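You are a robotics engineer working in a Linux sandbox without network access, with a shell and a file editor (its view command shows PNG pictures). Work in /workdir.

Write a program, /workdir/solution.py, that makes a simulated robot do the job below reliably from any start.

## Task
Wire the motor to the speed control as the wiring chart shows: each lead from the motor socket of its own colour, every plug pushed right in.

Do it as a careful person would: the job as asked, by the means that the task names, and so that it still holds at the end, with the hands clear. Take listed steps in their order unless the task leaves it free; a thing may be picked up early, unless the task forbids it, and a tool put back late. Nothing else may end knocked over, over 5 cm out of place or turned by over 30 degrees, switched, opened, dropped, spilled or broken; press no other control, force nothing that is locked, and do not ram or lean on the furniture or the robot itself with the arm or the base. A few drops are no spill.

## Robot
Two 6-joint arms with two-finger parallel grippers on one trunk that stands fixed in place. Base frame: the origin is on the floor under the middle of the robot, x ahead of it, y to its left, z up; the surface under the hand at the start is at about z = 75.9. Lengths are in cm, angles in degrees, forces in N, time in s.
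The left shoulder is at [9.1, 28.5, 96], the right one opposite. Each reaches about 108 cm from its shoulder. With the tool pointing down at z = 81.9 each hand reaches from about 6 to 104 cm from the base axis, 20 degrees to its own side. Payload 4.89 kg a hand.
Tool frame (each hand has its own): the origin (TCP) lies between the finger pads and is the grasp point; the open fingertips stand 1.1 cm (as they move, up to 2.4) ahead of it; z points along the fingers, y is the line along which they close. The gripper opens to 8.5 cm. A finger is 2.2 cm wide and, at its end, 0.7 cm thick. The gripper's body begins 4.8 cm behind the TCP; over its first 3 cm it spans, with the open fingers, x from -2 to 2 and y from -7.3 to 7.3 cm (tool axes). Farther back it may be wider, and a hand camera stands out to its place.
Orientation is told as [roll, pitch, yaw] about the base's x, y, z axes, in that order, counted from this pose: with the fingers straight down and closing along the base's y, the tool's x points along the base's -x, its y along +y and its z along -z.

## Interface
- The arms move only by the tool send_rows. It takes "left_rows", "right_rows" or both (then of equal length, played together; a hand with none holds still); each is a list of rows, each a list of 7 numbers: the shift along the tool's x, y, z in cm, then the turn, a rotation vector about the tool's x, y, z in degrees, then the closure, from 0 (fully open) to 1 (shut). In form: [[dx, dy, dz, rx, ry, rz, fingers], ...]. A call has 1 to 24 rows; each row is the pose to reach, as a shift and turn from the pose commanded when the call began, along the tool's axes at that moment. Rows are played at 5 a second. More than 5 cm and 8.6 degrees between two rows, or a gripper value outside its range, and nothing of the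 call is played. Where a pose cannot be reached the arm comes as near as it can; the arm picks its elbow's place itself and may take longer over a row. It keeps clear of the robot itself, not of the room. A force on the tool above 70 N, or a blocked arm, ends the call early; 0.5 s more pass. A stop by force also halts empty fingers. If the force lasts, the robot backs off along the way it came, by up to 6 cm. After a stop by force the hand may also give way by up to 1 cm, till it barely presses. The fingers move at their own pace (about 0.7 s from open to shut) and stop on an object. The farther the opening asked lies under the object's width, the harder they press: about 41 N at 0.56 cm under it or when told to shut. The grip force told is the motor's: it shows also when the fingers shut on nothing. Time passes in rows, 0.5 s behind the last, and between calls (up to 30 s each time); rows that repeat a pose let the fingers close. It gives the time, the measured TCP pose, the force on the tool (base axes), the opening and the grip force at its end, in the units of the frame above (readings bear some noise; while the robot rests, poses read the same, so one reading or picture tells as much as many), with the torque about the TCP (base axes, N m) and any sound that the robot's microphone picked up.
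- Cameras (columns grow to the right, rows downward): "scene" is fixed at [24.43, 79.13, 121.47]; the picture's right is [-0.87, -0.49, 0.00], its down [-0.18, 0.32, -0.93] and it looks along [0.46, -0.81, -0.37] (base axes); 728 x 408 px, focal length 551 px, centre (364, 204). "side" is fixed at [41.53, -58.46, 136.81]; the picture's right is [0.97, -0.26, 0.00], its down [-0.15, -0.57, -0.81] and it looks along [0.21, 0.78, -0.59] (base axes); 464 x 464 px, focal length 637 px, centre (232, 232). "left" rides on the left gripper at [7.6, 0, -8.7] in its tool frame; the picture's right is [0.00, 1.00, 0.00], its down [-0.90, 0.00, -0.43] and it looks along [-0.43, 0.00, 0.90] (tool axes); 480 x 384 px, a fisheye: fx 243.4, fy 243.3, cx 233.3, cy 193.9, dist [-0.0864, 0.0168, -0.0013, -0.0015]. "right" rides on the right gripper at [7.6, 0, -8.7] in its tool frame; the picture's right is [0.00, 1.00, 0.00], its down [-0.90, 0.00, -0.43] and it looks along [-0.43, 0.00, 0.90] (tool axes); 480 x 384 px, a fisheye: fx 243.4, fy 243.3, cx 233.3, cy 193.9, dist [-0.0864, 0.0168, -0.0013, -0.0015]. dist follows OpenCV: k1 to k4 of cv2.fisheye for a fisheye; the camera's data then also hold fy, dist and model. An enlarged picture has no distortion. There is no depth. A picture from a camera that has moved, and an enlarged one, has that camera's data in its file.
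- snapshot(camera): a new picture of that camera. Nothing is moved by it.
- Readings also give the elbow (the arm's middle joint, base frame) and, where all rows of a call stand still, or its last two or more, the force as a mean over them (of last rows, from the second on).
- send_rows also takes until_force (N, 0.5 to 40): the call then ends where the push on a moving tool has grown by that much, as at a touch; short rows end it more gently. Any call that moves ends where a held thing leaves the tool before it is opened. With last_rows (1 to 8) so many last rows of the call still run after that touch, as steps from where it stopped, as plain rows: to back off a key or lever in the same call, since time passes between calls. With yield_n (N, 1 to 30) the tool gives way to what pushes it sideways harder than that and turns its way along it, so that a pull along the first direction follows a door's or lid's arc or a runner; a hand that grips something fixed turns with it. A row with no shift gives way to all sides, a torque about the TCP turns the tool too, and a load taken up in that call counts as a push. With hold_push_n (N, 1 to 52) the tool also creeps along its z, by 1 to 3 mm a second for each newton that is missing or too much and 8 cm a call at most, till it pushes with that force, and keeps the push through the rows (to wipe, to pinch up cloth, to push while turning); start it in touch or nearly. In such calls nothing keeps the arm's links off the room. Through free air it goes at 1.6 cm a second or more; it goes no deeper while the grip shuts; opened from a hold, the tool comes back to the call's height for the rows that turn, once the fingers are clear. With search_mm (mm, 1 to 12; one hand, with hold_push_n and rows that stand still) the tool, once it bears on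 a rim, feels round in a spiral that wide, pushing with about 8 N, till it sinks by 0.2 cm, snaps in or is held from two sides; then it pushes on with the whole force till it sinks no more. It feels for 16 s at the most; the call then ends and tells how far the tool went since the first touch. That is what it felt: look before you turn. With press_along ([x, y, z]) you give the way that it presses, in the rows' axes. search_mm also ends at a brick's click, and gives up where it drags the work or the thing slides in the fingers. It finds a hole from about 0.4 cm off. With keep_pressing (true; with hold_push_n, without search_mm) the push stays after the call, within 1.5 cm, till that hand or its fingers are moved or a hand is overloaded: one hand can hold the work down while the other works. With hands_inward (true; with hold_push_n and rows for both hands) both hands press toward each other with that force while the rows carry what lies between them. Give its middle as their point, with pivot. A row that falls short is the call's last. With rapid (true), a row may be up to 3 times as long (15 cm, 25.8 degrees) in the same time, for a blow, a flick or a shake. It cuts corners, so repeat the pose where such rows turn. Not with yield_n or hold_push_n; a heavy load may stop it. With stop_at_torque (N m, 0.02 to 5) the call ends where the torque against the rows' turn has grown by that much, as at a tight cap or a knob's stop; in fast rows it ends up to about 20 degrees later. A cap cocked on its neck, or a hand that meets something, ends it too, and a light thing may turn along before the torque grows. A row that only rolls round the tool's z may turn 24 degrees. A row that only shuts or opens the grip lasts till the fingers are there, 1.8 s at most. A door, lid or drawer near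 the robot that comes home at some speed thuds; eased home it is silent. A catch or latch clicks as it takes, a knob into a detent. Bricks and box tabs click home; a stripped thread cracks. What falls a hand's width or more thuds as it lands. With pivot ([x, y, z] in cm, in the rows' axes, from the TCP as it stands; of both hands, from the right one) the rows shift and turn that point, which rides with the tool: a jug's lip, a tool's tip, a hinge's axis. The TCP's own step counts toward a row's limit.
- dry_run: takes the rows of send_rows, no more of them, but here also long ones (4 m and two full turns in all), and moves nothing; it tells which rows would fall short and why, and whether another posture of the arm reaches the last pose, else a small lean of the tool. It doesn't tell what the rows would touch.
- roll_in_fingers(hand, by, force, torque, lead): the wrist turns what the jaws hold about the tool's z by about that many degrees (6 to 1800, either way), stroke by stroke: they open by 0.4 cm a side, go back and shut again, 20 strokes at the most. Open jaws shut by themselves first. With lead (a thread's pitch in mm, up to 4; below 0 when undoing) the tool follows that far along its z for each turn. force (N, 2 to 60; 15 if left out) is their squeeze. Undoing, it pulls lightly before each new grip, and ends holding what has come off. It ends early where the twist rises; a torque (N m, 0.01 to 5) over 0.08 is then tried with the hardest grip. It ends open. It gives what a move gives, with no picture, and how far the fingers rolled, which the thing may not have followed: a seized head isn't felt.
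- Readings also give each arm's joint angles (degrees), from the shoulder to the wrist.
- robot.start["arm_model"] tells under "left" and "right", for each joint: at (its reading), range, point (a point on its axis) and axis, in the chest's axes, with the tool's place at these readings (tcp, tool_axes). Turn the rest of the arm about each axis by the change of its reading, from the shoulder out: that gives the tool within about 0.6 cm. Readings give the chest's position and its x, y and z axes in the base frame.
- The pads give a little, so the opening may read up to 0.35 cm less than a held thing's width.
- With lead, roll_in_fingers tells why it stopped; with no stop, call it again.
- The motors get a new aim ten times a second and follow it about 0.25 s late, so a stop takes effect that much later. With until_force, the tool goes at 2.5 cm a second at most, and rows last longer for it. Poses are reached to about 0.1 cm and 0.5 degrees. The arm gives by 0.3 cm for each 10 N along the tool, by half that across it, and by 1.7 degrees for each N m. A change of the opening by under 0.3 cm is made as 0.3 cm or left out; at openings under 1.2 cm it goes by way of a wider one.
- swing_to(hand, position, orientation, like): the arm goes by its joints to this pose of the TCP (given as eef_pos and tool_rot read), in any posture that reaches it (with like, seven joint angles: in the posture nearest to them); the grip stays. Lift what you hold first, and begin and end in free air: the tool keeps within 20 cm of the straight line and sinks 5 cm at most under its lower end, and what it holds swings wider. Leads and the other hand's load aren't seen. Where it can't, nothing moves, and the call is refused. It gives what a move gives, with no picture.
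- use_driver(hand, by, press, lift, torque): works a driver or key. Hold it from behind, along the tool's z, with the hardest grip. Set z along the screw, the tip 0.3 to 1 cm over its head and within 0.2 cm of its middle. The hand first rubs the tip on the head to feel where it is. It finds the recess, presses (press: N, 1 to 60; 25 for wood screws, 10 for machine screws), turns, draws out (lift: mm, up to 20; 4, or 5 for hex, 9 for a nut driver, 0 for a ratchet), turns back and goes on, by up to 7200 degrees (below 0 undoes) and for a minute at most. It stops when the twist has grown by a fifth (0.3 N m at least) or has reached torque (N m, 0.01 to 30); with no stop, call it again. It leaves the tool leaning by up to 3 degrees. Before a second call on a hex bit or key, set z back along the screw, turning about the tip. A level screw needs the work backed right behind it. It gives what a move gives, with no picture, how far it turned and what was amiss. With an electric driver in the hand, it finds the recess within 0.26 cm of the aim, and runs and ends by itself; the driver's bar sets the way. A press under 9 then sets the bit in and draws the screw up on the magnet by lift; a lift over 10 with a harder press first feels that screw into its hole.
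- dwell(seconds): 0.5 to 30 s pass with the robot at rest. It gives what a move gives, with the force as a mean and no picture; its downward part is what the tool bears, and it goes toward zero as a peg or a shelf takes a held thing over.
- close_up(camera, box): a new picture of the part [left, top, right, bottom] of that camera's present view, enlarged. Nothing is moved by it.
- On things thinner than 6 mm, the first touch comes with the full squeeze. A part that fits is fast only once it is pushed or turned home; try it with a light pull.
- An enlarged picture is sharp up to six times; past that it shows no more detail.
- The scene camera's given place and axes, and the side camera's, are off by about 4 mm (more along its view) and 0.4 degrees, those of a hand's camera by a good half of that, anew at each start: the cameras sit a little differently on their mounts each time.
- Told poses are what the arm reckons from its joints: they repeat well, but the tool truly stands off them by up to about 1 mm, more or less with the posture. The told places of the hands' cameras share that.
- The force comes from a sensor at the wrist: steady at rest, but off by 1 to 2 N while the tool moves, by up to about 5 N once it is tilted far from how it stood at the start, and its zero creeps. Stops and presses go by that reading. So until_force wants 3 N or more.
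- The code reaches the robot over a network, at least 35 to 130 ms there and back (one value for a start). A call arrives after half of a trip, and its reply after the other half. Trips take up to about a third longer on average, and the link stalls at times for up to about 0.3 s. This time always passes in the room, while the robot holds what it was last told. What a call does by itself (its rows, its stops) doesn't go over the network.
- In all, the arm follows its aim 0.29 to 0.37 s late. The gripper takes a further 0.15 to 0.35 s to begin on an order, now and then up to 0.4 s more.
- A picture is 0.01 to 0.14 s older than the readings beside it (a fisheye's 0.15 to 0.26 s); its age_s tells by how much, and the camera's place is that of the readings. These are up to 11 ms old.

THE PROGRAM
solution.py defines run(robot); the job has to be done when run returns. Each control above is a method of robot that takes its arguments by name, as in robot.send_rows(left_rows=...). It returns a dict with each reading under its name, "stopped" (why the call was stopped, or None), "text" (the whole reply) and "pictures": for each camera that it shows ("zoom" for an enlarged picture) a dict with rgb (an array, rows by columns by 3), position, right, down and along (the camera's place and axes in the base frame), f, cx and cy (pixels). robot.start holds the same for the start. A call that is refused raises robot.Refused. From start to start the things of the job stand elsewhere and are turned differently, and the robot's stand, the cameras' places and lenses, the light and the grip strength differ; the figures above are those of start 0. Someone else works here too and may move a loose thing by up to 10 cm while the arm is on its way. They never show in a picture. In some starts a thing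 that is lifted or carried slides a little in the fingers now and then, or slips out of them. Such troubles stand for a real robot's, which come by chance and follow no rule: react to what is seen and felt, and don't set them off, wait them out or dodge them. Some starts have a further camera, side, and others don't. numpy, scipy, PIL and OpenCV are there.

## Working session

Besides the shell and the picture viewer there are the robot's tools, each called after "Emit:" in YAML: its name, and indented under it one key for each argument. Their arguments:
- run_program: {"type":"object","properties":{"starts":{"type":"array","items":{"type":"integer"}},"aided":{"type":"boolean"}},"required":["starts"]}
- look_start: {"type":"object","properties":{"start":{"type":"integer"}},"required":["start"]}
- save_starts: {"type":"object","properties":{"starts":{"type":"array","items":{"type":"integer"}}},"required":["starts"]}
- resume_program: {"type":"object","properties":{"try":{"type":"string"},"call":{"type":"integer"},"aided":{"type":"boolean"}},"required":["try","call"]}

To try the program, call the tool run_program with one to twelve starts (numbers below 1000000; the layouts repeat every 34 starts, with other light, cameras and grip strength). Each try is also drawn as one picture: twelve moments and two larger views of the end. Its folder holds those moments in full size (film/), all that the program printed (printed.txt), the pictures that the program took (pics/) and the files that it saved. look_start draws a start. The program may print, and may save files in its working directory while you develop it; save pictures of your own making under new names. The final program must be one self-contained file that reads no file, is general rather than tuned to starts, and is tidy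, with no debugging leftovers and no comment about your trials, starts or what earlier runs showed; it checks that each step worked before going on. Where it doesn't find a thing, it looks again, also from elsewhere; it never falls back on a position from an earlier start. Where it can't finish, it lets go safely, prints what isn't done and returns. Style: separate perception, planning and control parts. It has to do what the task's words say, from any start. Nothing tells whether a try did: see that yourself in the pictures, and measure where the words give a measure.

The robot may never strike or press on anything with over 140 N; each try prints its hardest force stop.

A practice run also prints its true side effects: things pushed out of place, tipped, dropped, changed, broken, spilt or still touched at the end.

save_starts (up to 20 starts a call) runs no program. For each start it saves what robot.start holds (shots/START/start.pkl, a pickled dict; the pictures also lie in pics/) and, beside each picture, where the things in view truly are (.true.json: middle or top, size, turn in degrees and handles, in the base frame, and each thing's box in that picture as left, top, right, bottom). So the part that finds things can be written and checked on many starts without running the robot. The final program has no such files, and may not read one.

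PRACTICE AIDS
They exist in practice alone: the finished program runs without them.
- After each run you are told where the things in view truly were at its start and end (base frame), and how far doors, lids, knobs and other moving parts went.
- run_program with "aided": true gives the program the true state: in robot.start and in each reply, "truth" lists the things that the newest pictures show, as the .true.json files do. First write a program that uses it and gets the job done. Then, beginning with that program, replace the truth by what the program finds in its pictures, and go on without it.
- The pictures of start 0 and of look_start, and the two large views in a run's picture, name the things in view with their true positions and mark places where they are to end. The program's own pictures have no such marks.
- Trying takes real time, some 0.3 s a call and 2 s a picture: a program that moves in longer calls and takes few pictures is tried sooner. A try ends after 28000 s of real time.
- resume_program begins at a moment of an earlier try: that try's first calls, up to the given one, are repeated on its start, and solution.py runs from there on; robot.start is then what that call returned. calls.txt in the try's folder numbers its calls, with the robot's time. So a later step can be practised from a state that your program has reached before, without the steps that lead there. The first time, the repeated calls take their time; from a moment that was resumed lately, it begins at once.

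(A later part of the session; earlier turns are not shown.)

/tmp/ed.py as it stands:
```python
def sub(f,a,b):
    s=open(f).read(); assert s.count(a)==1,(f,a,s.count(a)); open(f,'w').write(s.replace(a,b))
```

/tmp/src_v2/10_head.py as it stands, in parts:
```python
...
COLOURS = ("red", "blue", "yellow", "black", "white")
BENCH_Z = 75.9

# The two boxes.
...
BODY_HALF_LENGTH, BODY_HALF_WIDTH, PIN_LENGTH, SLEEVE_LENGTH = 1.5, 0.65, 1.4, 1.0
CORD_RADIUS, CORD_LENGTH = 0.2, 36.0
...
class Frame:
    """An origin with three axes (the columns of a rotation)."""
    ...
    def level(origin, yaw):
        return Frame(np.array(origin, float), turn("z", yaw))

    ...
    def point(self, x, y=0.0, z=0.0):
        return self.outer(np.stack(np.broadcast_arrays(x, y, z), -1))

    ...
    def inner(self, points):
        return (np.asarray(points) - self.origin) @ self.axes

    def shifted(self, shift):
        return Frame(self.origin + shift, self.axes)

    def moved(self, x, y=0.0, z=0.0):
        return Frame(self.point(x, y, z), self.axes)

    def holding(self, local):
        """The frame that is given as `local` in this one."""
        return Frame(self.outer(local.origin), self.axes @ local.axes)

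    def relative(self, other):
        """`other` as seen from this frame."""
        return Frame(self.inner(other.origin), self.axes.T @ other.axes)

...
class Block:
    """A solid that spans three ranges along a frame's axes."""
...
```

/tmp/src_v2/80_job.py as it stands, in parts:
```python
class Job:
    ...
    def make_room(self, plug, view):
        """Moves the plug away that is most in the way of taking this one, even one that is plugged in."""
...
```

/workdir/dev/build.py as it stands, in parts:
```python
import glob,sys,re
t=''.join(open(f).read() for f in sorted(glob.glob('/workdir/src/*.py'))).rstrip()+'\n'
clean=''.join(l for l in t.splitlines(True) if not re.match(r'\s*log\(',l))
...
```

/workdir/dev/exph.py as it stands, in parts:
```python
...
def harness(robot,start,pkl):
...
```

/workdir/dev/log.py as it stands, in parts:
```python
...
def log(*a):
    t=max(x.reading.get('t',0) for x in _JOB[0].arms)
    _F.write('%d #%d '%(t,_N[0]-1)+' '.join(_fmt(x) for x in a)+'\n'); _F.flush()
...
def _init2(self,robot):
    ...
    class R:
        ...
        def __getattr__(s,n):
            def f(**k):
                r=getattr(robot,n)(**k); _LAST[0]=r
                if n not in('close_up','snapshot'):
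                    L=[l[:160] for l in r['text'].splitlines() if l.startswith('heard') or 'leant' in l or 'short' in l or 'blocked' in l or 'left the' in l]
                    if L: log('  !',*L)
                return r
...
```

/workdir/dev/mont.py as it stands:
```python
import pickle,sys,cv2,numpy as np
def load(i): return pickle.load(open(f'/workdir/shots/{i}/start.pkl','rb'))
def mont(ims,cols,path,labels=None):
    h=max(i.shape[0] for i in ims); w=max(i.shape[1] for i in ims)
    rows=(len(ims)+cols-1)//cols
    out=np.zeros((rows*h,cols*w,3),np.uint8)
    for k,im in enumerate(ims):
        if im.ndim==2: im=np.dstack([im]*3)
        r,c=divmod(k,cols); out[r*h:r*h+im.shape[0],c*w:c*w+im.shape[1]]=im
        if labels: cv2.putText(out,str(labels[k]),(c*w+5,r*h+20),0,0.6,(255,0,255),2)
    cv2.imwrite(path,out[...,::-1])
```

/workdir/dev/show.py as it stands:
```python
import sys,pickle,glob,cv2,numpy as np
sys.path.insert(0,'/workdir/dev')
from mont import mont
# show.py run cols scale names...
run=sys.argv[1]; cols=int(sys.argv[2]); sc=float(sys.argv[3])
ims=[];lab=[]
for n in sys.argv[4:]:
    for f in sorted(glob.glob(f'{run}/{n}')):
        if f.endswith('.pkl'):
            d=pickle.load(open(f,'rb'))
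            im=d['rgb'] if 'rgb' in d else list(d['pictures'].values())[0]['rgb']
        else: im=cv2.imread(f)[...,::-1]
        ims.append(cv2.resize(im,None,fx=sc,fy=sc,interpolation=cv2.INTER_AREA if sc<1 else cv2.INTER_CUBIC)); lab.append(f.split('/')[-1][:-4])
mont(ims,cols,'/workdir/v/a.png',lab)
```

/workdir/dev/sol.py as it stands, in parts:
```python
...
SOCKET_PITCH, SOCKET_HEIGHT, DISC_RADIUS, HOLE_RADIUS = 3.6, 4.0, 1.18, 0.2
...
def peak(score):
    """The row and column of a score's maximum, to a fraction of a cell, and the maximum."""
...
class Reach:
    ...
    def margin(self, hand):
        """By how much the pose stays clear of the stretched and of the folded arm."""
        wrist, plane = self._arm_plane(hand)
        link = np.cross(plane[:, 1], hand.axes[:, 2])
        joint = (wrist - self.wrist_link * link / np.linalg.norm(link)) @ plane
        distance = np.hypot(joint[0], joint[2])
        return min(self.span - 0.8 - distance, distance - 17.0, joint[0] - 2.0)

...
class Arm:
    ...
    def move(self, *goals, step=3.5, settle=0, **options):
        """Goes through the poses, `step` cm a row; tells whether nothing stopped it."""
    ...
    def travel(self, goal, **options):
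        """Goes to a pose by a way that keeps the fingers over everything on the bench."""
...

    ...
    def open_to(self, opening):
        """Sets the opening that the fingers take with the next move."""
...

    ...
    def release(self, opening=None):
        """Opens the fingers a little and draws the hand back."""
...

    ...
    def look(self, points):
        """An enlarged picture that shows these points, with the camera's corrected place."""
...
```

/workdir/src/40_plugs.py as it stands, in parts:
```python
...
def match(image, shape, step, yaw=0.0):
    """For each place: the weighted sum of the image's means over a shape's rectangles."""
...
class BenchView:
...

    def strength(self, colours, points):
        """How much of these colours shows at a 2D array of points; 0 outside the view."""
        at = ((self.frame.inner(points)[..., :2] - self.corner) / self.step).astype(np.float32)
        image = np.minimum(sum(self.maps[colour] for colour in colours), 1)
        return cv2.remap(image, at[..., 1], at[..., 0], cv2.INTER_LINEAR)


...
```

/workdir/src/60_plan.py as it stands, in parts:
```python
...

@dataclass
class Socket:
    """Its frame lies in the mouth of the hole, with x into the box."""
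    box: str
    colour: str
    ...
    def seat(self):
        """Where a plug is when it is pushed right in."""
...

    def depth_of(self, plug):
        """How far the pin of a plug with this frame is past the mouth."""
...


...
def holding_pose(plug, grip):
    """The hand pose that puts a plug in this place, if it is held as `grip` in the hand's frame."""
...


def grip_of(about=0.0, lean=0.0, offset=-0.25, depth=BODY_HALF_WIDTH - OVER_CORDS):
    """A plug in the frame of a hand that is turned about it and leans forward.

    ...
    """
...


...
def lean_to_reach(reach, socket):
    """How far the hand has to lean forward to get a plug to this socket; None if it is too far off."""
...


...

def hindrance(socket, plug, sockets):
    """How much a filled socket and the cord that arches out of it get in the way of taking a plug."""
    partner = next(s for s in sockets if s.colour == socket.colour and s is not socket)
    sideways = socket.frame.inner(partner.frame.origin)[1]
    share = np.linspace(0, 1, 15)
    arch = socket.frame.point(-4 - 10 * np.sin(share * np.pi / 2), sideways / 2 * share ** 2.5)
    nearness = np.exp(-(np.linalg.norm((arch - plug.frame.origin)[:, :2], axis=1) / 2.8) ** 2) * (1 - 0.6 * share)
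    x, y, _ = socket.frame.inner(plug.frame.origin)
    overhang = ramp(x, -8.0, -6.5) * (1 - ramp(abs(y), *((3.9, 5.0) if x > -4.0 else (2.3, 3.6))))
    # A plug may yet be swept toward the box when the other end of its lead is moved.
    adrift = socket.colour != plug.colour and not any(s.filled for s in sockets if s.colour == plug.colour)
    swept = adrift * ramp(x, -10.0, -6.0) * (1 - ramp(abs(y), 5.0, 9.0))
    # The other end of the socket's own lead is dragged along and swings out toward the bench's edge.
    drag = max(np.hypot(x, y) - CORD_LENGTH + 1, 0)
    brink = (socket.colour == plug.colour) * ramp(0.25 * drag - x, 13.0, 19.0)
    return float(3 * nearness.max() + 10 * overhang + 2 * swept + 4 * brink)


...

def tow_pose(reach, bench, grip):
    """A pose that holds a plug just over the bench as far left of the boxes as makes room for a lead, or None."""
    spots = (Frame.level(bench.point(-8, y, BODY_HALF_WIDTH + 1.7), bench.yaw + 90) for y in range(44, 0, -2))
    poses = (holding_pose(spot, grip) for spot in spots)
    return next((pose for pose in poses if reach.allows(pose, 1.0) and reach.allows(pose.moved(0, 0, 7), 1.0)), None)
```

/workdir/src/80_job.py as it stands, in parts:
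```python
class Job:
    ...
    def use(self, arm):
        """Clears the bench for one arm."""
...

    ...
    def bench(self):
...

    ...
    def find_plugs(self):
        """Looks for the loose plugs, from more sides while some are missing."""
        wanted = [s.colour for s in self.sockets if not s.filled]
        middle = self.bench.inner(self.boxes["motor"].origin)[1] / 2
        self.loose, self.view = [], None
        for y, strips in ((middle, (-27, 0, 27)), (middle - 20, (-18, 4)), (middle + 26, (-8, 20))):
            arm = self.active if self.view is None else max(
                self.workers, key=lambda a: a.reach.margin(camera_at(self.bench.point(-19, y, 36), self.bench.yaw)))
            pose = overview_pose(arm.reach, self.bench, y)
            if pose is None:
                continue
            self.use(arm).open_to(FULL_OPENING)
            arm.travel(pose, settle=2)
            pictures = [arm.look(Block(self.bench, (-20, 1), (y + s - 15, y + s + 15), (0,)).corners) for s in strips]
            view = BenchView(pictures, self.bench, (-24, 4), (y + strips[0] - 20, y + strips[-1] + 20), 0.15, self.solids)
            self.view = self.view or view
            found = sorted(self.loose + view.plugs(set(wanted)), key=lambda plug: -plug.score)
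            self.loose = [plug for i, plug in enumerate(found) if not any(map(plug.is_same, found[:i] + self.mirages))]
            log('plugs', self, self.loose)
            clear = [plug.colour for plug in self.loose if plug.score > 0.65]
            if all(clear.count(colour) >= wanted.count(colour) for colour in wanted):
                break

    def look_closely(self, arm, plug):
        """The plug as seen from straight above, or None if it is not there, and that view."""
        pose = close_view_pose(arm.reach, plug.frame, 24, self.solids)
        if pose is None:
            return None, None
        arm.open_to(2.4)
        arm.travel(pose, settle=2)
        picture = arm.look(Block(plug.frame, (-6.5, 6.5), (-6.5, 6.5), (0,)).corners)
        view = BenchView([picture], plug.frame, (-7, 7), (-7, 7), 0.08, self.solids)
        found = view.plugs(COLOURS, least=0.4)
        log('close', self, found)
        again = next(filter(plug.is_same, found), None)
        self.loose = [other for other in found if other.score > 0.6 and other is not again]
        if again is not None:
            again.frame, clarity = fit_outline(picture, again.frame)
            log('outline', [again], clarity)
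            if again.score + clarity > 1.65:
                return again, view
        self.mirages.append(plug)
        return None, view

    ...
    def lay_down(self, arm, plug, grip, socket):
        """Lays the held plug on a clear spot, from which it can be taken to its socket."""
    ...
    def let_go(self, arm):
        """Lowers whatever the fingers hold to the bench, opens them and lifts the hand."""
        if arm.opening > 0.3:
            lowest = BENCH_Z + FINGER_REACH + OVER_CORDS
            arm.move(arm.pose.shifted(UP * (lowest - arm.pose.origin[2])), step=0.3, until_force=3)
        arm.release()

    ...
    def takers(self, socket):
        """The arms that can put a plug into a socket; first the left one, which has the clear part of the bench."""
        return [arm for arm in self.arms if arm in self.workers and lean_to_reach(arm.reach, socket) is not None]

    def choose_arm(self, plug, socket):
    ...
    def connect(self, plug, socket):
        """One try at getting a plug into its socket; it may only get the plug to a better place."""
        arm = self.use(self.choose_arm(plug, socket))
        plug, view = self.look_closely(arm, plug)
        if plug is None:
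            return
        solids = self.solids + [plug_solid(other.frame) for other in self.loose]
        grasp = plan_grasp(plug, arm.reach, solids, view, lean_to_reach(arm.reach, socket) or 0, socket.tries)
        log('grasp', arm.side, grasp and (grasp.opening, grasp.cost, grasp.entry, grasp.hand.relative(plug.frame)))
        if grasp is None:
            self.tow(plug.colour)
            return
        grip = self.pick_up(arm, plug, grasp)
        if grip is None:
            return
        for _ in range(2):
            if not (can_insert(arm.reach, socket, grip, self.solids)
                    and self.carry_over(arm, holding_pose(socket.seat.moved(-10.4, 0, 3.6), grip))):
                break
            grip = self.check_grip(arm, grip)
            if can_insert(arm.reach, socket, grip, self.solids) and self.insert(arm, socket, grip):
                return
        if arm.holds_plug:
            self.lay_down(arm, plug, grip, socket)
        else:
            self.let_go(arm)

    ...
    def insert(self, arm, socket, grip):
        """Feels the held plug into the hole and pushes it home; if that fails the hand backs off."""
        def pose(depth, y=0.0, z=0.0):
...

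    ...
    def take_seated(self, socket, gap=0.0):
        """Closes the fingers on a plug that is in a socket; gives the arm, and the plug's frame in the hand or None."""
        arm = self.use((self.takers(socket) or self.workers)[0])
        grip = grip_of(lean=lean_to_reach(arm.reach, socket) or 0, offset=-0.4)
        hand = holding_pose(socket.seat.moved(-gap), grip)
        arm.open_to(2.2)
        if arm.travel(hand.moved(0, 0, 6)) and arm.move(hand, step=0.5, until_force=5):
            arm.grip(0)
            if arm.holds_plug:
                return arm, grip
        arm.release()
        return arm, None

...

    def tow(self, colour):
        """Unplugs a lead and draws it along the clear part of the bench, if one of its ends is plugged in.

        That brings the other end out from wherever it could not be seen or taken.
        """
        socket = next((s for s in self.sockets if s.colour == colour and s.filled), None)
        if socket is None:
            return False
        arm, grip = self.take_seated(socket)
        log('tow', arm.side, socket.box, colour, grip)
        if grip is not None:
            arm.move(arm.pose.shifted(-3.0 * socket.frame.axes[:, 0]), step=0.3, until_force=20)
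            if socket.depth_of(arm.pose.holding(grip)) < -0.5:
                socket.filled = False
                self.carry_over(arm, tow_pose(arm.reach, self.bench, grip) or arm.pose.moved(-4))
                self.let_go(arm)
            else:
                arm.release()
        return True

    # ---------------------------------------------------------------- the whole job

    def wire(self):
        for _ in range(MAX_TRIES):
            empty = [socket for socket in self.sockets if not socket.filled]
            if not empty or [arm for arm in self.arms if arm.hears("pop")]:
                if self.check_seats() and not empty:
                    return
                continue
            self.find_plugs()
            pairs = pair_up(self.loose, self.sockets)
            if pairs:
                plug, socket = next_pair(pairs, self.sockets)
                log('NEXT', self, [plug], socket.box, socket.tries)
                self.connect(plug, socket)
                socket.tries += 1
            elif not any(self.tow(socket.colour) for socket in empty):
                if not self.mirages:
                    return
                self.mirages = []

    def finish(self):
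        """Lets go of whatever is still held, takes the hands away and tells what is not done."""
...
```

View /workdir/runs/016_start12/film.png

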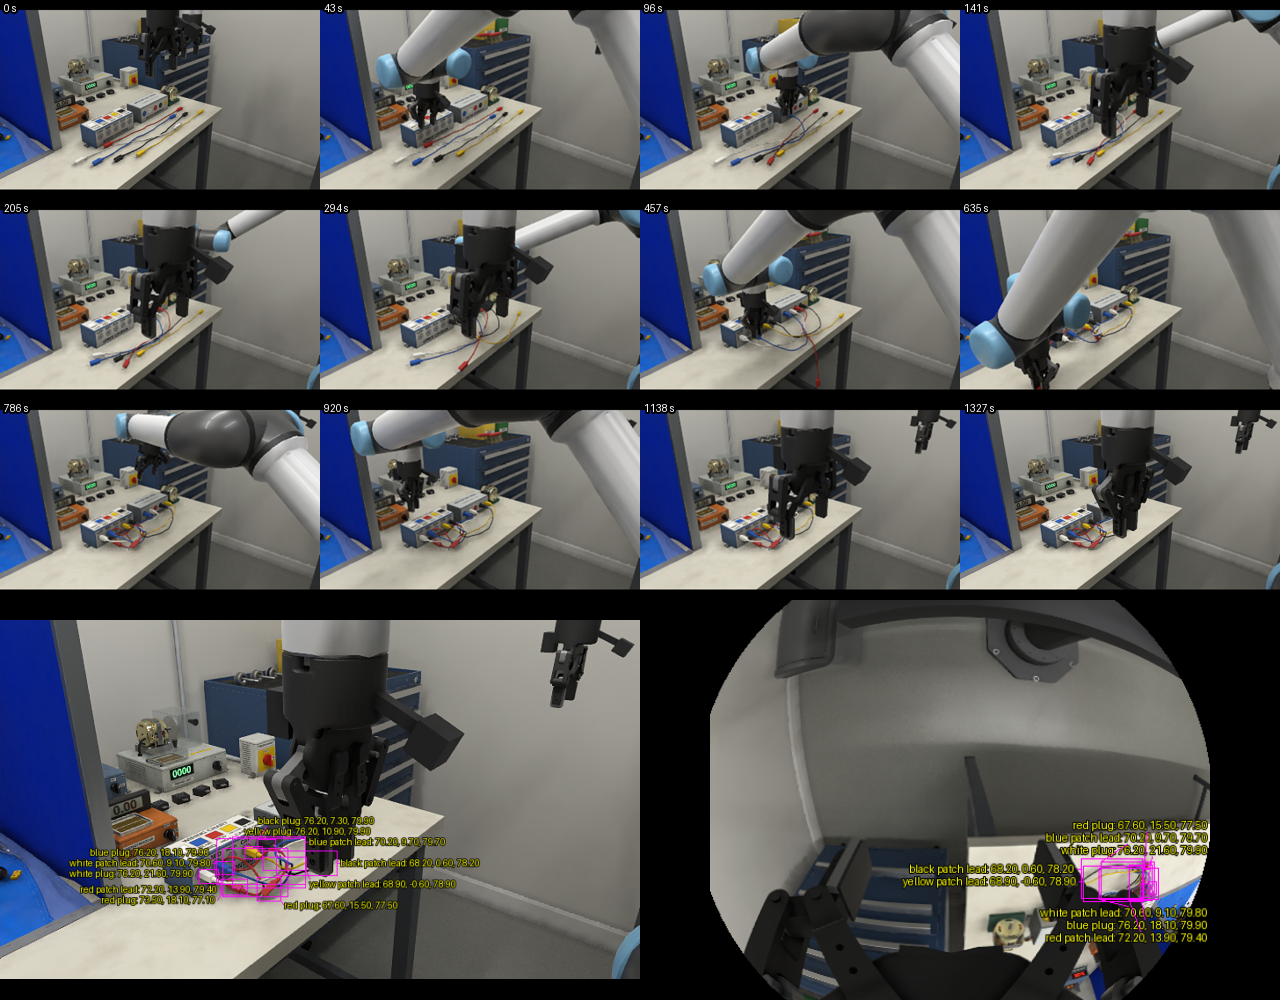

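```bash
cd /workdir; rm -f v/a.png; python3 dev/show.py runs/016_start12 4 0.8 '001*.pkl' '01[04]*.pkl' '02[02]*.pkl' '030*.pkl' '045*.pkl' '057*.pkl'
```

```text
(no output)
```

View /workdir/v/a.png

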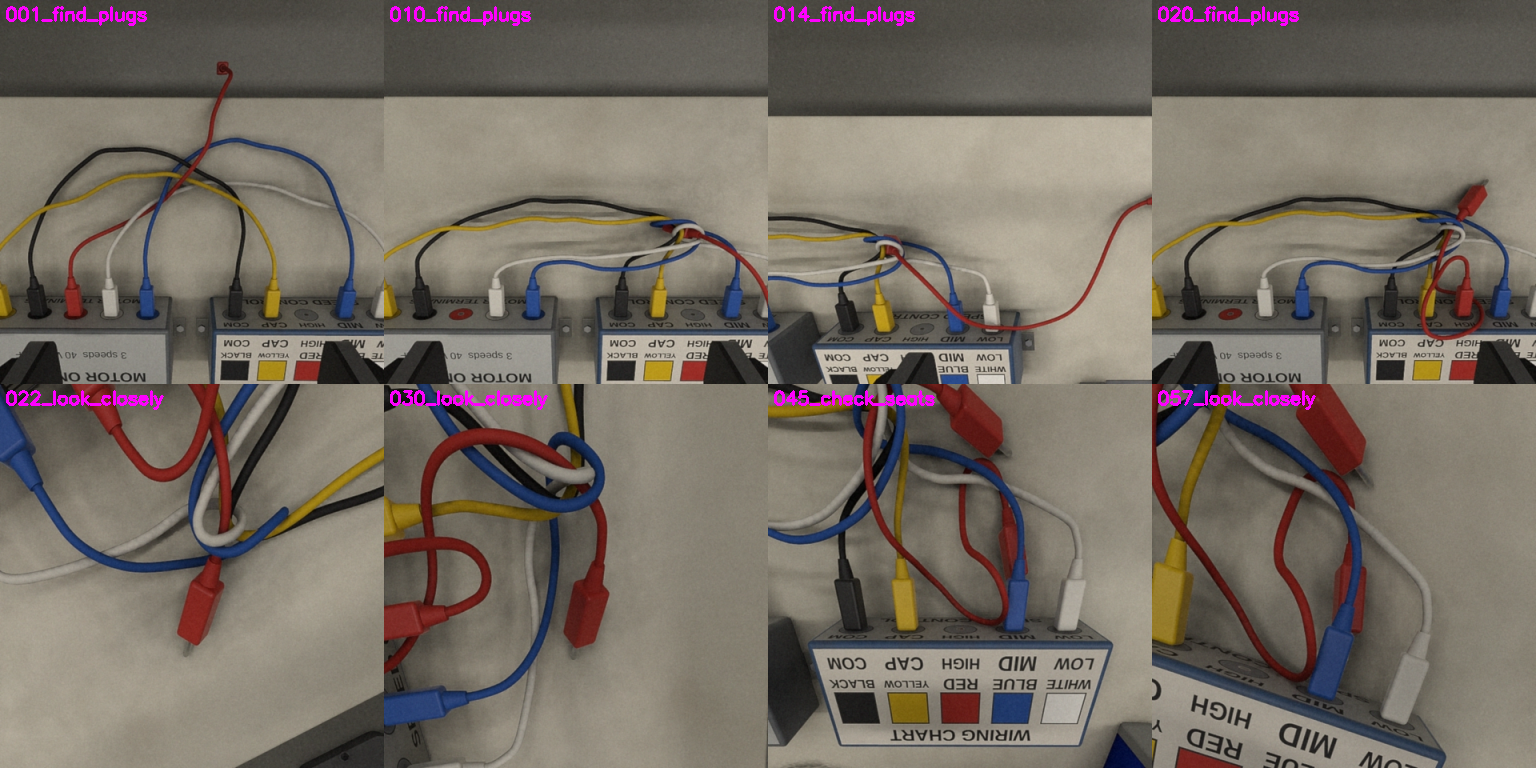

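```bash
cd /workdir
cat > /tmp/p4.py <<'E'
import sys,re; sys.path.insert(0,'/tmp')
from ed import sub
P='/workdir/src/'
s=open(P+'80_job.py').read()
i=s.index('    def tow('); j=s.index('    # ---------------------------------------------------------------- the whole job')
s=s[:i]+'''    def make_room(self, plug):
        """Unplugs the plug that stands over a lying one and keeps the hand from it."""
        def apart(socket):
            return np.linalg.norm((socket.seat.point(-1) - plug.frame.origin)[:2])

        socket = min((s for s in self.sockets if s.filled and apart(s) < 6), key=apart, default=None)
        log('room', socket and socket.colour)
        if socket is None:
            return
        arm, grip = self.take_seated(socket)
        if grip is not None:
            arm.move(arm.pose.shifted(-3.0 * socket.frame.axes[:, 0]), step=0.3, until_force=20)
            if arm.holds_plug and socket.depth_of(arm.pose.holding(grip)) < -0.5:
                socket.filled = False
                self.lay_down(arm, Plug(socket.colour, socket.seat, 1.0), grip, socket)
            else:
                arm.release()

    def haul_in(self, colour):
        """Draws in a lead that hangs over the bench's front edge; tells whether there was one to be seen."""
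        cord = self.view.cord_across(colour, 1.8 - BENCH_FRONT)
        log('haul', colour, cord and self.bench.relative(cord))
        if cord is None:
            return False
        hand = holding_pose(cord, grip_of(offset=0, depth=CORD_RADIUS))
        arm = self.use(max(self.workers, key=lambda a: a.reach.margin(hand)))
        arm.open_to(2.8)
        if arm.travel(hand.moved(0, 0, 7)):
            arm.move(hand.moved(0, 0, -0.3), step=0.3, until_force=4)
            arm.move(arm.pose.moved(0, 0, 0.2))
            arm.grip(0)
            log('pinch', arm.opening, arm.pose.relative(hand))
            if arm.opening > 0.1:
                anchors = [s.frame.origin for s in self.sockets if s.colour == colour and s.filled]
                y = self.bench.inner((anchors or [cord.origin])[0])[1]
                arm.move(hand.moved(1, 0, 7), Frame(self.bench.point(-7, y, 12), hand.axes), step=0.5, until_force=5)
                log('hauled', arm.opening, self.bench.relative(arm.pose), arm.reading['stopped'])
                arm.look(Block(self.bench, (-24, 0), (y-12, y+20), (0,)).corners)
                self.let_go(arm)
            else:
                arm.release()
        return True

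'''+s[j:]
open(P+'80_job.py','w').write(s)
sub(P+'80_job.py','''            self.tow(plug.colour)
            return
''','''            self.make_room(plug)
            return
''')
sub(P+'80_job.py','self.tow(socket.colour)','self.haul_in(socket.colour)')
sub(P+'80_job.py','''(middle + 26, (-8, 20))):''','''(middle + 20, (-4, 22))):''')
sub(P+'80_job.py','''        """The arms that can put a plug into a socket; first the left one, which has the clear part of the bench."""
        return [arm for arm in self.arms if arm in self.workers and lean_to_reach(arm.reach, socket) is not None]
''','''        """The arms that can put a plug into a socket."""
        return [arm for arm in self.workers if lean_to_reach(arm.reach, socket) is not None]
''')
sub(P+'80_job.py','''        arm = self.use((self.takers(socket) or self.workers)[0])
''','''        arm = self.use(max(self.workers, key=lambda a: a.reach.margin(holding_pose(socket.seat, grip_of()))))
''')
sub(P+'80_job.py','''    def look_closely(self, arm, plug):
        """The plug as seen from straight above, or None if it is not there, and that view."""''','''    def look_closely(self, arm, plug, tries):
        """The plug as seen from straight above, or None if it is not there, and that view.

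        With each try a less clear sight of it will do.
        """''')
sub(P+'80_job.py','again.score + clarity > 1.65:','again.score + clarity > 1.65 - 0.15 * tries:')
sub(P+'80_job.py','self.look_closely(arm, plug)','self.look_closely(arm, plug, socket.tries)')
s=open(P+'60_plan.py').read(); s=s[:s.index('def tow_pose')]; open(P+'60_plan.py','w').write(s)
sub(P+'10_head.py','''BENCH_Z = 75.9
''','''
# The bench's height, and how far its front edge is from the faces of the boxes.
BENCH_Z, BENCH_FRONT = 75.9, 19.5
''')
sub(P+'40_plugs.py','''    def strength(self, colours, points):''','''    def cord_across(self, colour, x):
        """A frame on the cord of this colour where it runs across the line at `x`, or None."""
        yaws, row = np.arange(-60, 61, 10), round((x - self.corner[0]) / self.step)
        scores = np.array([match(self.maps[colour], CORD_SHAPE, self.step, yaw)[row] for yaw in yaws])
        (k, j), clarity = peak(scores)
        origin = self.frame.point(x, self.corner[1] + j * self.step, CORD_RADIUS - BODY_HALF_WIDTH)
        return Frame.level(origin, self.frame.yaw + yaws[0] + 10 * k) if clarity > 0.25 else None

    def strength(self, colours, points):''')
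sub(P+'40_plugs.py','''

@dataclass
class Plug:''','''CORD_SHAPE = ((1.0, (-1.3, 1.3), (-1, 0.2)), (-1.0, (-1.3, 1.3), (0.6, 1.0)))


@dataclass
class Plug:''')
sub(P+'80_job.py','''            self.view = self.view or view
''','''            self.view = self.view or view
''')
E
python3 /tmp/p4.py; cat > /tmp/e1.py <<'E'
MAX_TRIES=7
def run(robot):
    J,arm=harness(robot,12,'/workdir/runs/015_start12/096_find_plugs.pkl')
    J.wire(); J.finish()
E
python3 dev/build.py dev/log.py dev/exph.py /tmp/e1.py
```

```text
(no output)
```

Emit:
resume_program:
  try: "015_start12"
  call: 271
  aided: true

```text
start 12: the program ran to its end; ended at 810 s after 146 calls; force stops 0; side effects: none; picture: runs/017_start12/film.png
truly, at the start (base frame, cm): yellow patch lead middle [63.1, -3.3, 76.2]; yellow plug middle [63.3, 17.2, 76.5], turned 57.0 degrees; yellow plug middle [63.4, -23.8, 76.5], turned -83.0 degrees; white patch lead middle [70.1, 12.8, 76.3]; white plug middle [75.7, 32.1, 76.5], turned 47.0 degrees; white plug middle [64.1, -6.3, 76.5], turned -99.0 degrees; black patch lead middle [66.5, 3.2, 76.2]; black plug middle [67.0, 23.7, 76.5], turned 78.0 degrees; black plug middle [67.5, -17.2, 76.5], turned -87.0 degrees; blue patch lead middle [70.8, 8.5, 76.3]; blue plug middle [70.9, 29.0, 76.5], turned 99.0 degrees; blue plug middle [70.5, -12.0, 76.5], turned -123.0 degrees; red patch lead middle [74.0, 0.1, 76.2]; red plug middle [75.7, 20.5, 76.5], turned 90.0 degrees; red plug middle [72.4, -20.4, 76.5], turned -101.0 degrees
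truly, at the end (base frame, cm): yellow patch lead middle [67.8, -2.0, 78.2]; yellow plug middle [76.2, 10.9, 79.9], turned 107.0 degrees; yellow plug middle [76.2, -15.7, 79.9], turned -129.0 degrees; white patch lead middle [68.4, 8.3, 78.0]; white plug middle [76.2, 21.7, 79.9], turned -93.0 degrees; white plug middle [76.2, -4.9, 79.9], turned -84.0 degrees; black patch lead middle [66.8, -1.5, 77.6]; black plug middle [76.2, 7.3, 79.9], turned -83.0 degrees; black plug middle [76.2, -12.1, 79.9], turned -115.0 degrees; blue patch lead middle [67.9, 5.9, 78.2]; blue plug middle [76.2, 18.1, 79.9], turned 116.0 degrees; blue plug middle [76.2, -1.4, 79.9], turned -64.0 degrees; red patch lead middle [69.5, 4.4, 78.1]; red plug middle [76.2, 14.5, 79.9], turned 13.0 degrees; red plug middle [76.1, -8.5, 79.9], turned -91.0 degrees
truly, parts that move: meter switch turns from 0 (shut) to 90 (open) degrees: 0 at the start, 0 to 0 on the way, 0 at the end
```

```bash
cd /workdir; cut -c1-170 runs/017_start12/log.txt | grep -v "carry True" | head -90; ls runs/017_start12 | tr '\n' ' '; rm -f v/a.png; python3 dev/show.py runs/017_start12 5 0.64 '*haul_in.pkl' '009*.pkl' '017*.pkl' '*closely.pkl' '*seats.pkl'
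```

```text
535 #2 plugs  []
542 #4 plugs  []
549 #6 plugs  []
549 #6 haul red <[-17.70 -9.69 0.24]|[0.00 0.00 -11.06]>
561 #6 pinch 0.24 <[0.02 -0.05 -0.19]|[0.30 -0.10 0.16]>
572 #6 hauled 0.24 <[-6.98 -23.05 11.87]|[0.10 -0.20 -10.71]> None
578 #10 plugs  []
585 #12 plugs  []
591 #14 plugs  []
591 #14 haul red <[-17.70 -14.74 0.24]|[0.00 0.00 -4.10]>
607 #14 pinch 0.19 <[-0.07 0.07 -0.24]|[-0.30 -0.20 0.02]>
617 #14 hauled 0.19 <[-7.07 -22.91 12.00]|[0.00 -0.10 -4.11]> None
622 #18 plugs  []
625 #20 plugs  []
631 #22 plugs  []
631 #22 haul red <[-17.70 -16.86 0.24]|[0.00 0.00 -9.55]>
646 #22 pinch 0.27 <[-0.01 0.01 -0.24]|[0.30 0.40 -0.13]>
655 #22 hauled 0.27 <[-7.02 -23.05 11.95]|[0.10 0.00 -9.81]> None
660 #26 plugs  []
663 #28 plugs  []
670 #30 plugs  []
670 #30 haul red <[-17.70 -17.37 0.24]|[0.00 0.00 -16.13]>
686 #30 pinch 0.32 <[0.01 -0.01 -0.25]|[0.10 0.10 -0.21]>
695 #30 hauled 0.32 <[-7.04 -23.08 11.97]|[-0.10 -0.10 -16.41]> None
708 #34 plugs  []
711 #36 plugs  []
717 #38 plugs  []
717 #38 haul red <[-17.70 -16.18 0.24]|[0.00 0.00 26.68]>
733 #38 pinch 0.24 <[0.02 0.02 -0.25]|[-0.30 -0.10 -0.10]>
742 #38 hauled 0.24 <[-7.06 -22.91 12.00]|[-0.20 0.00 26.79]> None
747 #42 plugs  [red -15.8 -28.0 -90 0.98]
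747 #42 NEXT  [red -15.8 -28.0 -90 0.98] control 0
756 #43 close  [red -15.9 -28.1 -90 1.08]
756 #43 outline [red -15.9 -28.0 -90 1.08] 1.77
756 #43 grasp left [2.40 0.00 0 <[0.25 0.00 -2.22]|[0.00 0.00 0.00]>]
762 #43 down [-0.02 -0.07 0.02] False
764 #43 grip 1.32 34.80
781 #44 held [-0.09 -0.10 -0.01 -2.29] 1.01
783 #45 held [-0.07 -0.06 -0.02 -2.65] 1.05
785 #46 held [-0.13 -0.04 -0.03 -2.48] 1.06
791 #47 hole -0.02 1.29
795 #47 probe 0 0.04 [0.71 -0.02 0.04] False
795 #47   ! heard: snap
798 #47 push 1.39 True
802 #48 seats control [[-0.02 1.17] [-0.06 1.08] [-0.18 1.10] [-0.03 1.07] [-0.08 1.05]]
805 #49 seats motor [[-0.02 0.99] [-0.10 1.20] [0.10 1.05] [0.07 1.10] [0.09 1.02]]
000_find_plugs.pkl 001_find_plugs.pkl 002_find_plugs.pkl 003_find_plugs.pkl 004_find_plugs.pkl 005_find_plugs.pkl 006_find_plugs.pkl 007_haul_in.pkl 008_find_plugs.pkl 009_find_plugs.pkl 010_find_plugs.pkl 011_find_plugs.pkl 012_find_plugs.pkl 013_find_plugs.pkl 014_find_plugs.pkl 015_haul_in.pkl 016_find_plugs.pkl 017_find_plugs.pkl 018_find_plugs.pkl 019_find_plugs.pkl 020_find_plugs.pkl 021_find_plugs.pkl 022_find_plugs.pkl 023_haul_in.pkl 024_find_plugs.pkl 025_find_plugs.pkl 026_find_plugs.pkl 027_find_plugs.pkl 028_find_plugs.pkl 029_find_plugs.pkl 030_find_plugs.pkl 031_haul_in.pkl 032_find_plugs.pkl 033_find_plugs.pkl 034_find_plugs.pkl 035_find_plugs.pkl 036_find_plugs.pkl 037_find_plugs.pkl 038_find_plugs.pkl 039_haul_in.pkl 040_find_plugs.pkl 041_find_plugs.pkl 042_find_plugs.pkl 043_look_closely.pkl 044_check_grip.pkl 045_check_grip.pkl 046_check_grip.pkl 047_look_at_hole.pkl 048_check_seats.pkl 049_check_seats.pkl calls.txt film film.png log.txt pics printed.txt solution.py 
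```

View /workdir/v/a.png

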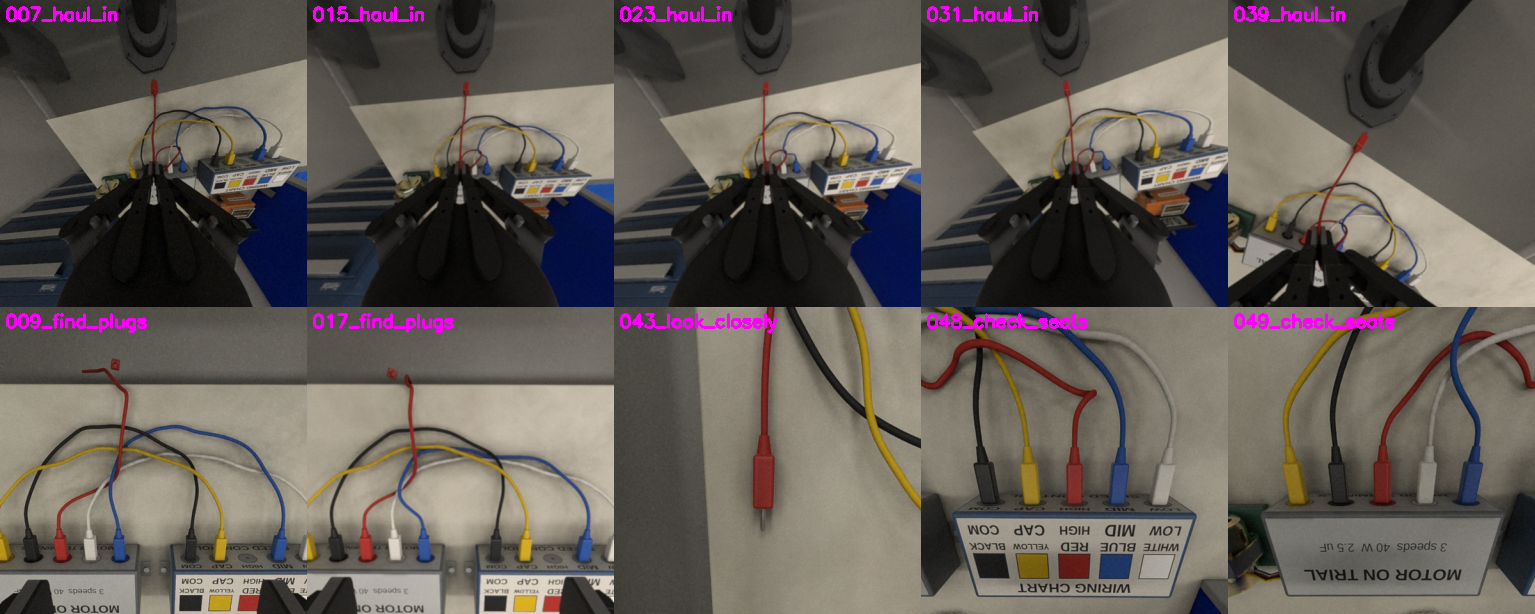

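```bash
cd /workdir; cat > /tmp/p5.py <<'E'
import sys,re; sys.path.insert(0,'/tmp')
from ed import sub
P='/workdir/src/'
s=open(P+'80_job.py').read()
i=s.index('    def haul_in('); j=s.index('    # ---------------------------------------------------------------- the whole job')
s=s[:i]+'''    def haul_in(self, socket):
        """Draws in the plug for a socket if it hangs over the bench's edge; tells whether its cord was seen there."""
        cord = self.view.cord_across(socket.colour, 1.8 - BENCH_FRONT)
        log('haul', socket.colour, cord and self.bench.relative(cord))
        if cord is None:
            return False
        pinch, raised, turned = haul_poses(cord, socket, partner_of(socket, self.sockets))
        arm = self.use(max(self.workers, key=lambda a: min(map(a.reach.margin, (pinch, raised, turned)))))
        arm.open_to(2.8)
        if arm.travel(pinch.moved(0, 0, 7)):
            arm.move(pinch.moved(0, 0, -0.3), step=0.3, until_force=4)
            arm.move(arm.pose.moved(0, 0, 0.2))
            arm.grip(0)
            log('pinch', arm.opening, arm.pose.relative(pinch))
            if arm.opening > 0.1:
                arm.move(pinch.moved(1, 0, 7), raised, step=0.5, until_force=5)
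                arm.move(Frame(arm.pose.origin, turned.axes), until_force=5)
                log('hauled', arm.opening, self.bench.relative(arm.pose), arm.reading['stopped'], arm.look(Block(self.bench, (-24, 0), (-35, 15), (0,)).corners) and '')
            self.let_go(arm)
        return True

'''+s[j:]
open(P+'80_job.py','w').write(s)
sub(P+'80_job.py','not any(self.haul_in(socket.colour) for socket in empty):','not any(map(self.haul_in, empty)):')
sub(P+'80_job.py','if arm.opening > 0.3:\n            lowest','if arm.opening > 0.1:\n            lowest')
sub(P+'60_plan.py','''def hindrance(socket, plug, sockets):
    """How much a filled socket and the cord that arches out of it get in the way of taking a plug."""
    partner = next(s for s in sockets if s.colour == socket.colour and s is not socket)
    sideways = socket.frame.inner(partner.frame.origin)[1]
''','''def partner_of(socket, sockets):
    """The socket for the other end of the same lead."""
    return next(s for s in sockets if s.colour == socket.colour and s is not socket)


def hindrance(socket, plug, sockets):
    """How much a filled socket and the cord that arches out of it get in the way of taking a plug."""
    sideways = socket.frame.inner(partner_of(socket, sockets).frame.origin)[1]
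''')
s=open(P+'60_plan.py').read().rstrip('\n')
s+='''


def haul_poses(cord, socket, partner):
    """Hand poses that pinch a cord at the bench's edge, raise its hanging end and swing that over the bench.

    The stiff end stands straight out of the fingers, so it is made to point along the boxes, toward its socket.
    """
    pinch = holding_pose(cord, grip_of(offset=0, depth=CORD_RADIUS))
    place = partner.frame.point(-10, partner.frame.inner(cord.origin)[1] / 2, 15 - SOCKET_HEIGHT)
    yaw = socket.frame.yaw + np.copysign(90, socket.frame.inner(partner.frame.origin)[1])
    return pinch, Frame(place, pinch.axes), Frame.level(place, yaw)


'''
open(P+'60_plan.py','w').write(s)
E
python3 /tmp/p5.py; python3 dev/build.py dev/log.py dev/exph.py /tmp/e1.py
```

```text
(no output)
```

Emit:
resume_program:
  try: "015_start12"
  call: 271
  aided: true

```text
start 12: the program ran to its end; ended at 788 s after 124 calls; force stops 1, the hardest at 95 N; side effects: none; picture: runs/018_start12/film.png
truly, at the start (base frame, cm): yellow patch lead middle [63.1, -3.3, 76.2]; yellow plug middle [63.3, 17.2, 76.5], turned 57.0 degrees; yellow plug middle [63.4, -23.8, 76.5], turned -83.0 degrees; white patch lead middle [70.1, 12.8, 76.3]; white plug middle [75.7, 32.1, 76.5], turned 47.0 degrees; white plug middle [64.1, -6.3, 76.5], turned -99.0 degrees; black patch lead middle [66.5, 3.2, 76.2]; black plug middle [67.0, 23.7, 76.5], turned 78.0 degrees; black plug middle [67.5, -17.2, 76.5], turned -87.0 degrees; blue patch lead middle [70.8, 8.5, 76.3]; blue plug middle [70.9, 29.0, 76.5], turned 99.0 degrees; blue plug middle [70.5, -12.0, 76.5], turned -123.0 degrees; red patch lead middle [74.0, 0.1, 76.2]; red plug middle [75.7, 20.5,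 76.5], turned 90.0 degrees; red plug middle [72.4, -20.4, 76.5], turned -101.0 degrees
truly, at the end (base frame, cm): yellow patch lead middle [67.7, -2.2, 78.4]; yellow plug middle [76.2, 10.9, 79.9], turned 102.0 degrees; yellow plug middle [76.2, -15.7, 79.9], turned -117.0 degrees; white patch lead middle [68.1, 8.4, 77.7]; white plug middle [76.2, 21.7, 79.9], turned -93.0 degrees; white plug middle [76.2, -4.9, 79.9], turned 22.0 degrees; black patch lead middle [66.6, -1.6, 77.8]; black plug middle [76.2, 7.3, 79.9], turned -81.0 degrees; black plug middle [76.2, -12.1, 79.9], turned -112.0 degrees; blue patch lead middle [66.6, 7.5, 77.9]; blue plug middle [76.2, 18.1, 79.9], turned 110.0 degrees; blue plug middle [76.1, -1.4, 79.9], turned 88.0 degrees; red patch lead middle [74.4, 5.6, 81.0]; red plug middle [76.0, 14.5, 79.8], turned 90.0 degrees; red plug middle [76.1, -8.5, 79.9], turned 146.0 degrees
truly, parts that move: meter switch turns from 0 (shut) to 90 (open) degrees: 0 at the start, 0 to 0 on the way, 0 at the end
```

```bash
cd /workdir; cut -c1-170 runs/018_start12/log.txt | grep -v "carry True" | head -90; rm -f v/a.png; python3 dev/show.py runs/018_start12 5 0.64 '*haul_in.pkl' '009*.pkl' '*closely.pkl' '*seats.pkl'
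```

```text
535 #2 plugs  []
542 #4 plugs  []
549 #6 plugs  []
549 #6 haul red <[-17.70 -9.68 0.24]|[0.00 0.00 -11.25]>
565 #6 pinch 0.24 <[-0.07 0.02 -0.42]|[-0.20 -0.10 -0.03]>
576 #7 hauled 0.24 <[-10.06 -16.27 15.14]|[-0.30 0.10 -89.91]> None 
593 #10 plugs  []
596 #12 plugs  []
602 #14 plugs  []
602 #14 haul red <[-17.70 -14.41 0.24]|[0.00 0.00 -22.17]>
618 #14 pinch 0.24 <[-0.01 0.09 -0.25]|[0.10 -0.10 -0.06]>
629 #15 hauled 0.27 <[-10.02 -18.60 15.03]|[-0.20 0.00 -89.91]> None 
645 #18 plugs  []
648 #20 plugs  []
654 #22 plugs  []
654 #22 haul red <[-17.70 -18.51 0.24]|[0.00 0.00 9.55]>
670 #22 pinch 0.24 <[0.05 0.03 -0.24]|[-0.10 -0.00 -0.13]>
681 #23 hauled 0.24 <[-9.96 -20.77 15.04]|[0.00 0.20 -89.81]> None 
698 #26 plugs  [red -14.0 -14.8 177 0.95]
698 #26 NEXT  [red -14.0 -14.8 177 0.95] control 0
709 #27 close  [red -14.2 -14.7 177 1.11]
709 #27 outline [red -14.3 -14.7 177 1.11] 1.54
709 #27 grasp left [2.40 0.17 0 <[0.25 0.00 -2.22]|[0.00 0.00 0.00]>]
715 #27 down [-0.05 -0.03 0.06] False
716 #27 grip 1.32 34.50
728 #28 held [0.16 -0.08 -0.06 10.53] 1.01
730 #29 held [0.27 -0.09 -0.07 14.98] 1.00
732 #30 held [0.22 -0.08 -0.06 15.56] 0.99
738 #31 hole 0.00 0.75
742 #31 probe 0 0.04 [0.57 0.01 -0.07] False
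744 #31 push 1.16 False
747 #31 rock 1.47 False [-14.00 -0.60 -6.70]
754 #32 held [-0.14 -0.01 0.05 1.65] 1.06
756 #33 held [-0.11 0.08 0.04 0.10] 0.99
758 #34 held [-0.04 0.08 0.05 2.29] 1.05
764 #35 hole -0.09 0.92
768 #35 probe 0 0.04 [0.52 -0.00 -0.13] False
770 #35 push 1.32 False
770 #35   ! heard: snap
773 #35 rock 1.74 True [-7.40 1.40 -5.50]
779 #36 seats control [[0.07 0.97] [0.03 1.06] [-0.35 0.87] [-0.01 0.92] [-0.00 1.03]]
781 #37 seats motor [[-0.00 0.98] [-0.09 1.22] [0.16 1.08] [0.06 1.14] [-0.03 0.85]]
783 #38 seats motor [[0.14 1.01]]
```

View /workdir/v/a.png

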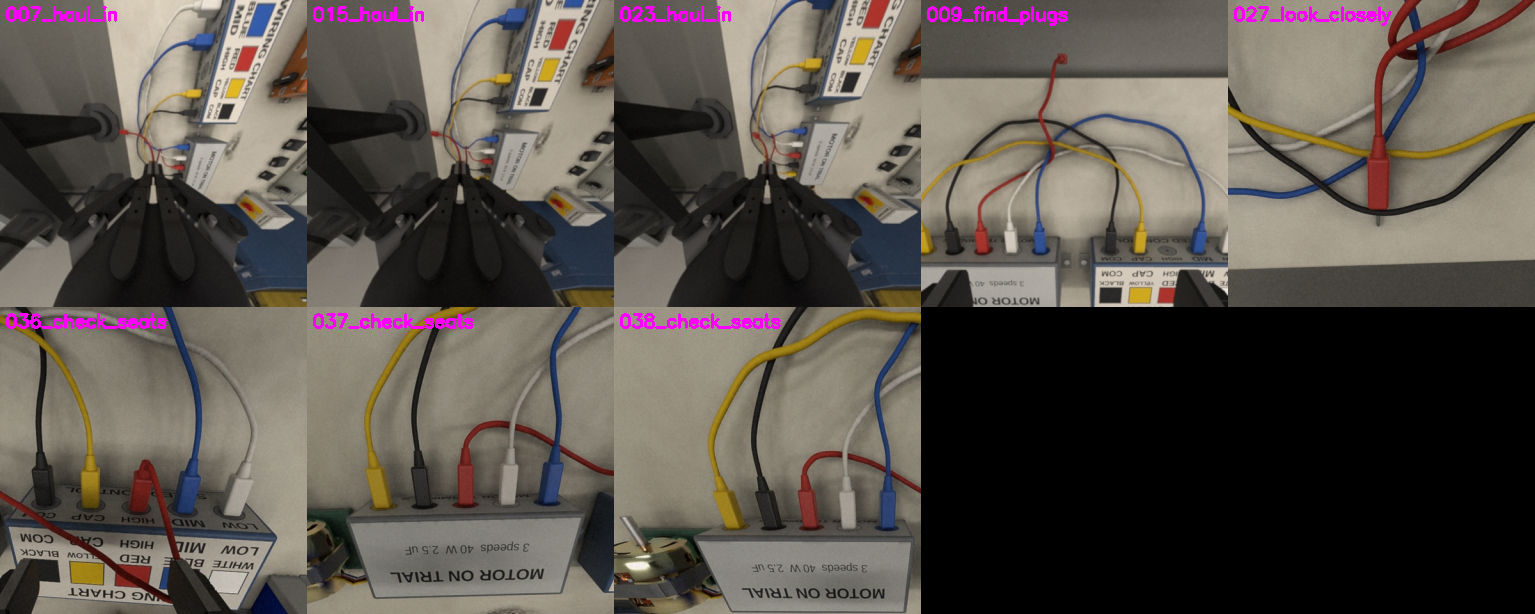

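```bash
cd /workdir; sed -n 1,40p runs/018_start12/calls.txt | cut -c1-220; cat runs/018_start12/printed.txt | head; grep -v "send_rows$\|close_up$" runs/018_start12/calls.txt | cut -c1-200 | tail
```

```text
1 3.3 s send_rows
2 5.7 s send_rows
3 5.8 s close_up
4 7.9 s send_rows
5 8.0 s close_up
6 10.7 s send_rows
7 10.7 s close_up
8 13.8 s send_rows
9 13.8 s close_up
10 17.1 s send_rows
11 21.0 s send_rows
12 21.0 s close_up
13 23.7 s send_rows
14 23.8 s close_up
15 26.8 s send_rows
16 26.9 s close_up
17 29.2 s send_rows
18 29.2 s close_up
19 29.3 s close_up
20 29.3 s close_up
21 34.4 s send_rows
22 38.0 s send_rows
23 38.1 s close_up
24 42.5 s send_rows
25 46.2 s send_rows
26 47.8 s send_rows
27 53.0 s send_rows
28 54.9 s send_rows
29 56.5 s send_rows
30 58.2 s send_rows
31 59.2 s send_rows
32 61.9 s send_rows
33 61.9 s close_up
34 62.0 s close_up
35 62.0 s close_up
36 68.2 s send_rows
37 68.2 s close_up
38 70.9 s send_rows
39 74.5 s send_rows
40 76.2 s send_rows
272 533.2 s dwell
```

```bash
cd /workdir; cat > /tmp/p6.py <<'E'
import sys,re; sys.path.insert(0,'/tmp')
from ed import sub
P='/workdir/src/'
s=open(P+'60_plan.py').read(); s=s[:s.index('def haul_poses')]
s+='''def haul_poses(cord, socket, partner):
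    """Hand poses that pinch a cord at the bench's edge, lift its hanging end over the bench and lay that down.

    The plug comes to lie on the outer side of its lead's other socket, where no other cords are.
    """
    pinch = holding_pose(cord, grip_of(offset=0, depth=0.05))
    outward = np.sign(socket.frame.inner(partner.frame.origin)[1])
    high, low = (partner.frame.point(x, outward * y, z - SOCKET_HEIGHT) for x, y, z in ((-6, 9, 21), (-12, -7, 7)))
    return [pinch, pinch.moved(1, 0, 7), Frame(high, pinch.axes), Frame.level(low, socket.frame.yaw - 90 * outward)]


'''
open(P+'60_plan.py','w').write(s)
s=open(P+'80_job.py').read()
i=s.index('        pinch, raised, turned = haul_poses'); j=s.index('    # ---------------------------------------------------------------- the whole job')
s=s[:i]+'''        pinch, *way = haul_poses(cord, socket, partner_of(socket, self.sockets))
        arm = self.use(max(self.workers, key=lambda a: min(map(a.reach.margin, (pinch, *way)))))
        arm.open_to(2.8)
        if arm.travel(pinch.moved(0, 0, 7)) and arm.move(pinch, step=0.3, until_force=4):
            arm.grip(0)
            log('pinch', arm.opening, arm.pose.relative(pinch))
            for pose in way if arm.opening > 0.1 else ():
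                arm.move(pose, step=0.5, until_force=4)
                log('hauled', arm.opening, self.bench.relative(arm.pose), arm.reading['stopped'], arm.look(Block(self.bench, (-24, 0), (-45, 5), (0,)).corners) and '')
        self.let_go(arm)
        return True

'''+s[j:]
open(P+'80_job.py','w').write(s)
sub('/workdir/dev/log.py',"""                    if L: log('  !',*L)""","""                    if r['stopped'] and 'as much as was asked' not in r['stopped']: L.append('STOP in '+_sys._getframe(2).f_code.co_name+'/'+_sys._getframe(3).f_code.co_name+' '+r['stopped'][-90:]); L.append(r['stopped'][:110])
                    if L: log('  !',*L)""")
E
python3 /tmp/p6.py; python3 dev/build.py dev/log.py dev/exph.py /tmp/e1.py
```

```text
(no output)
```

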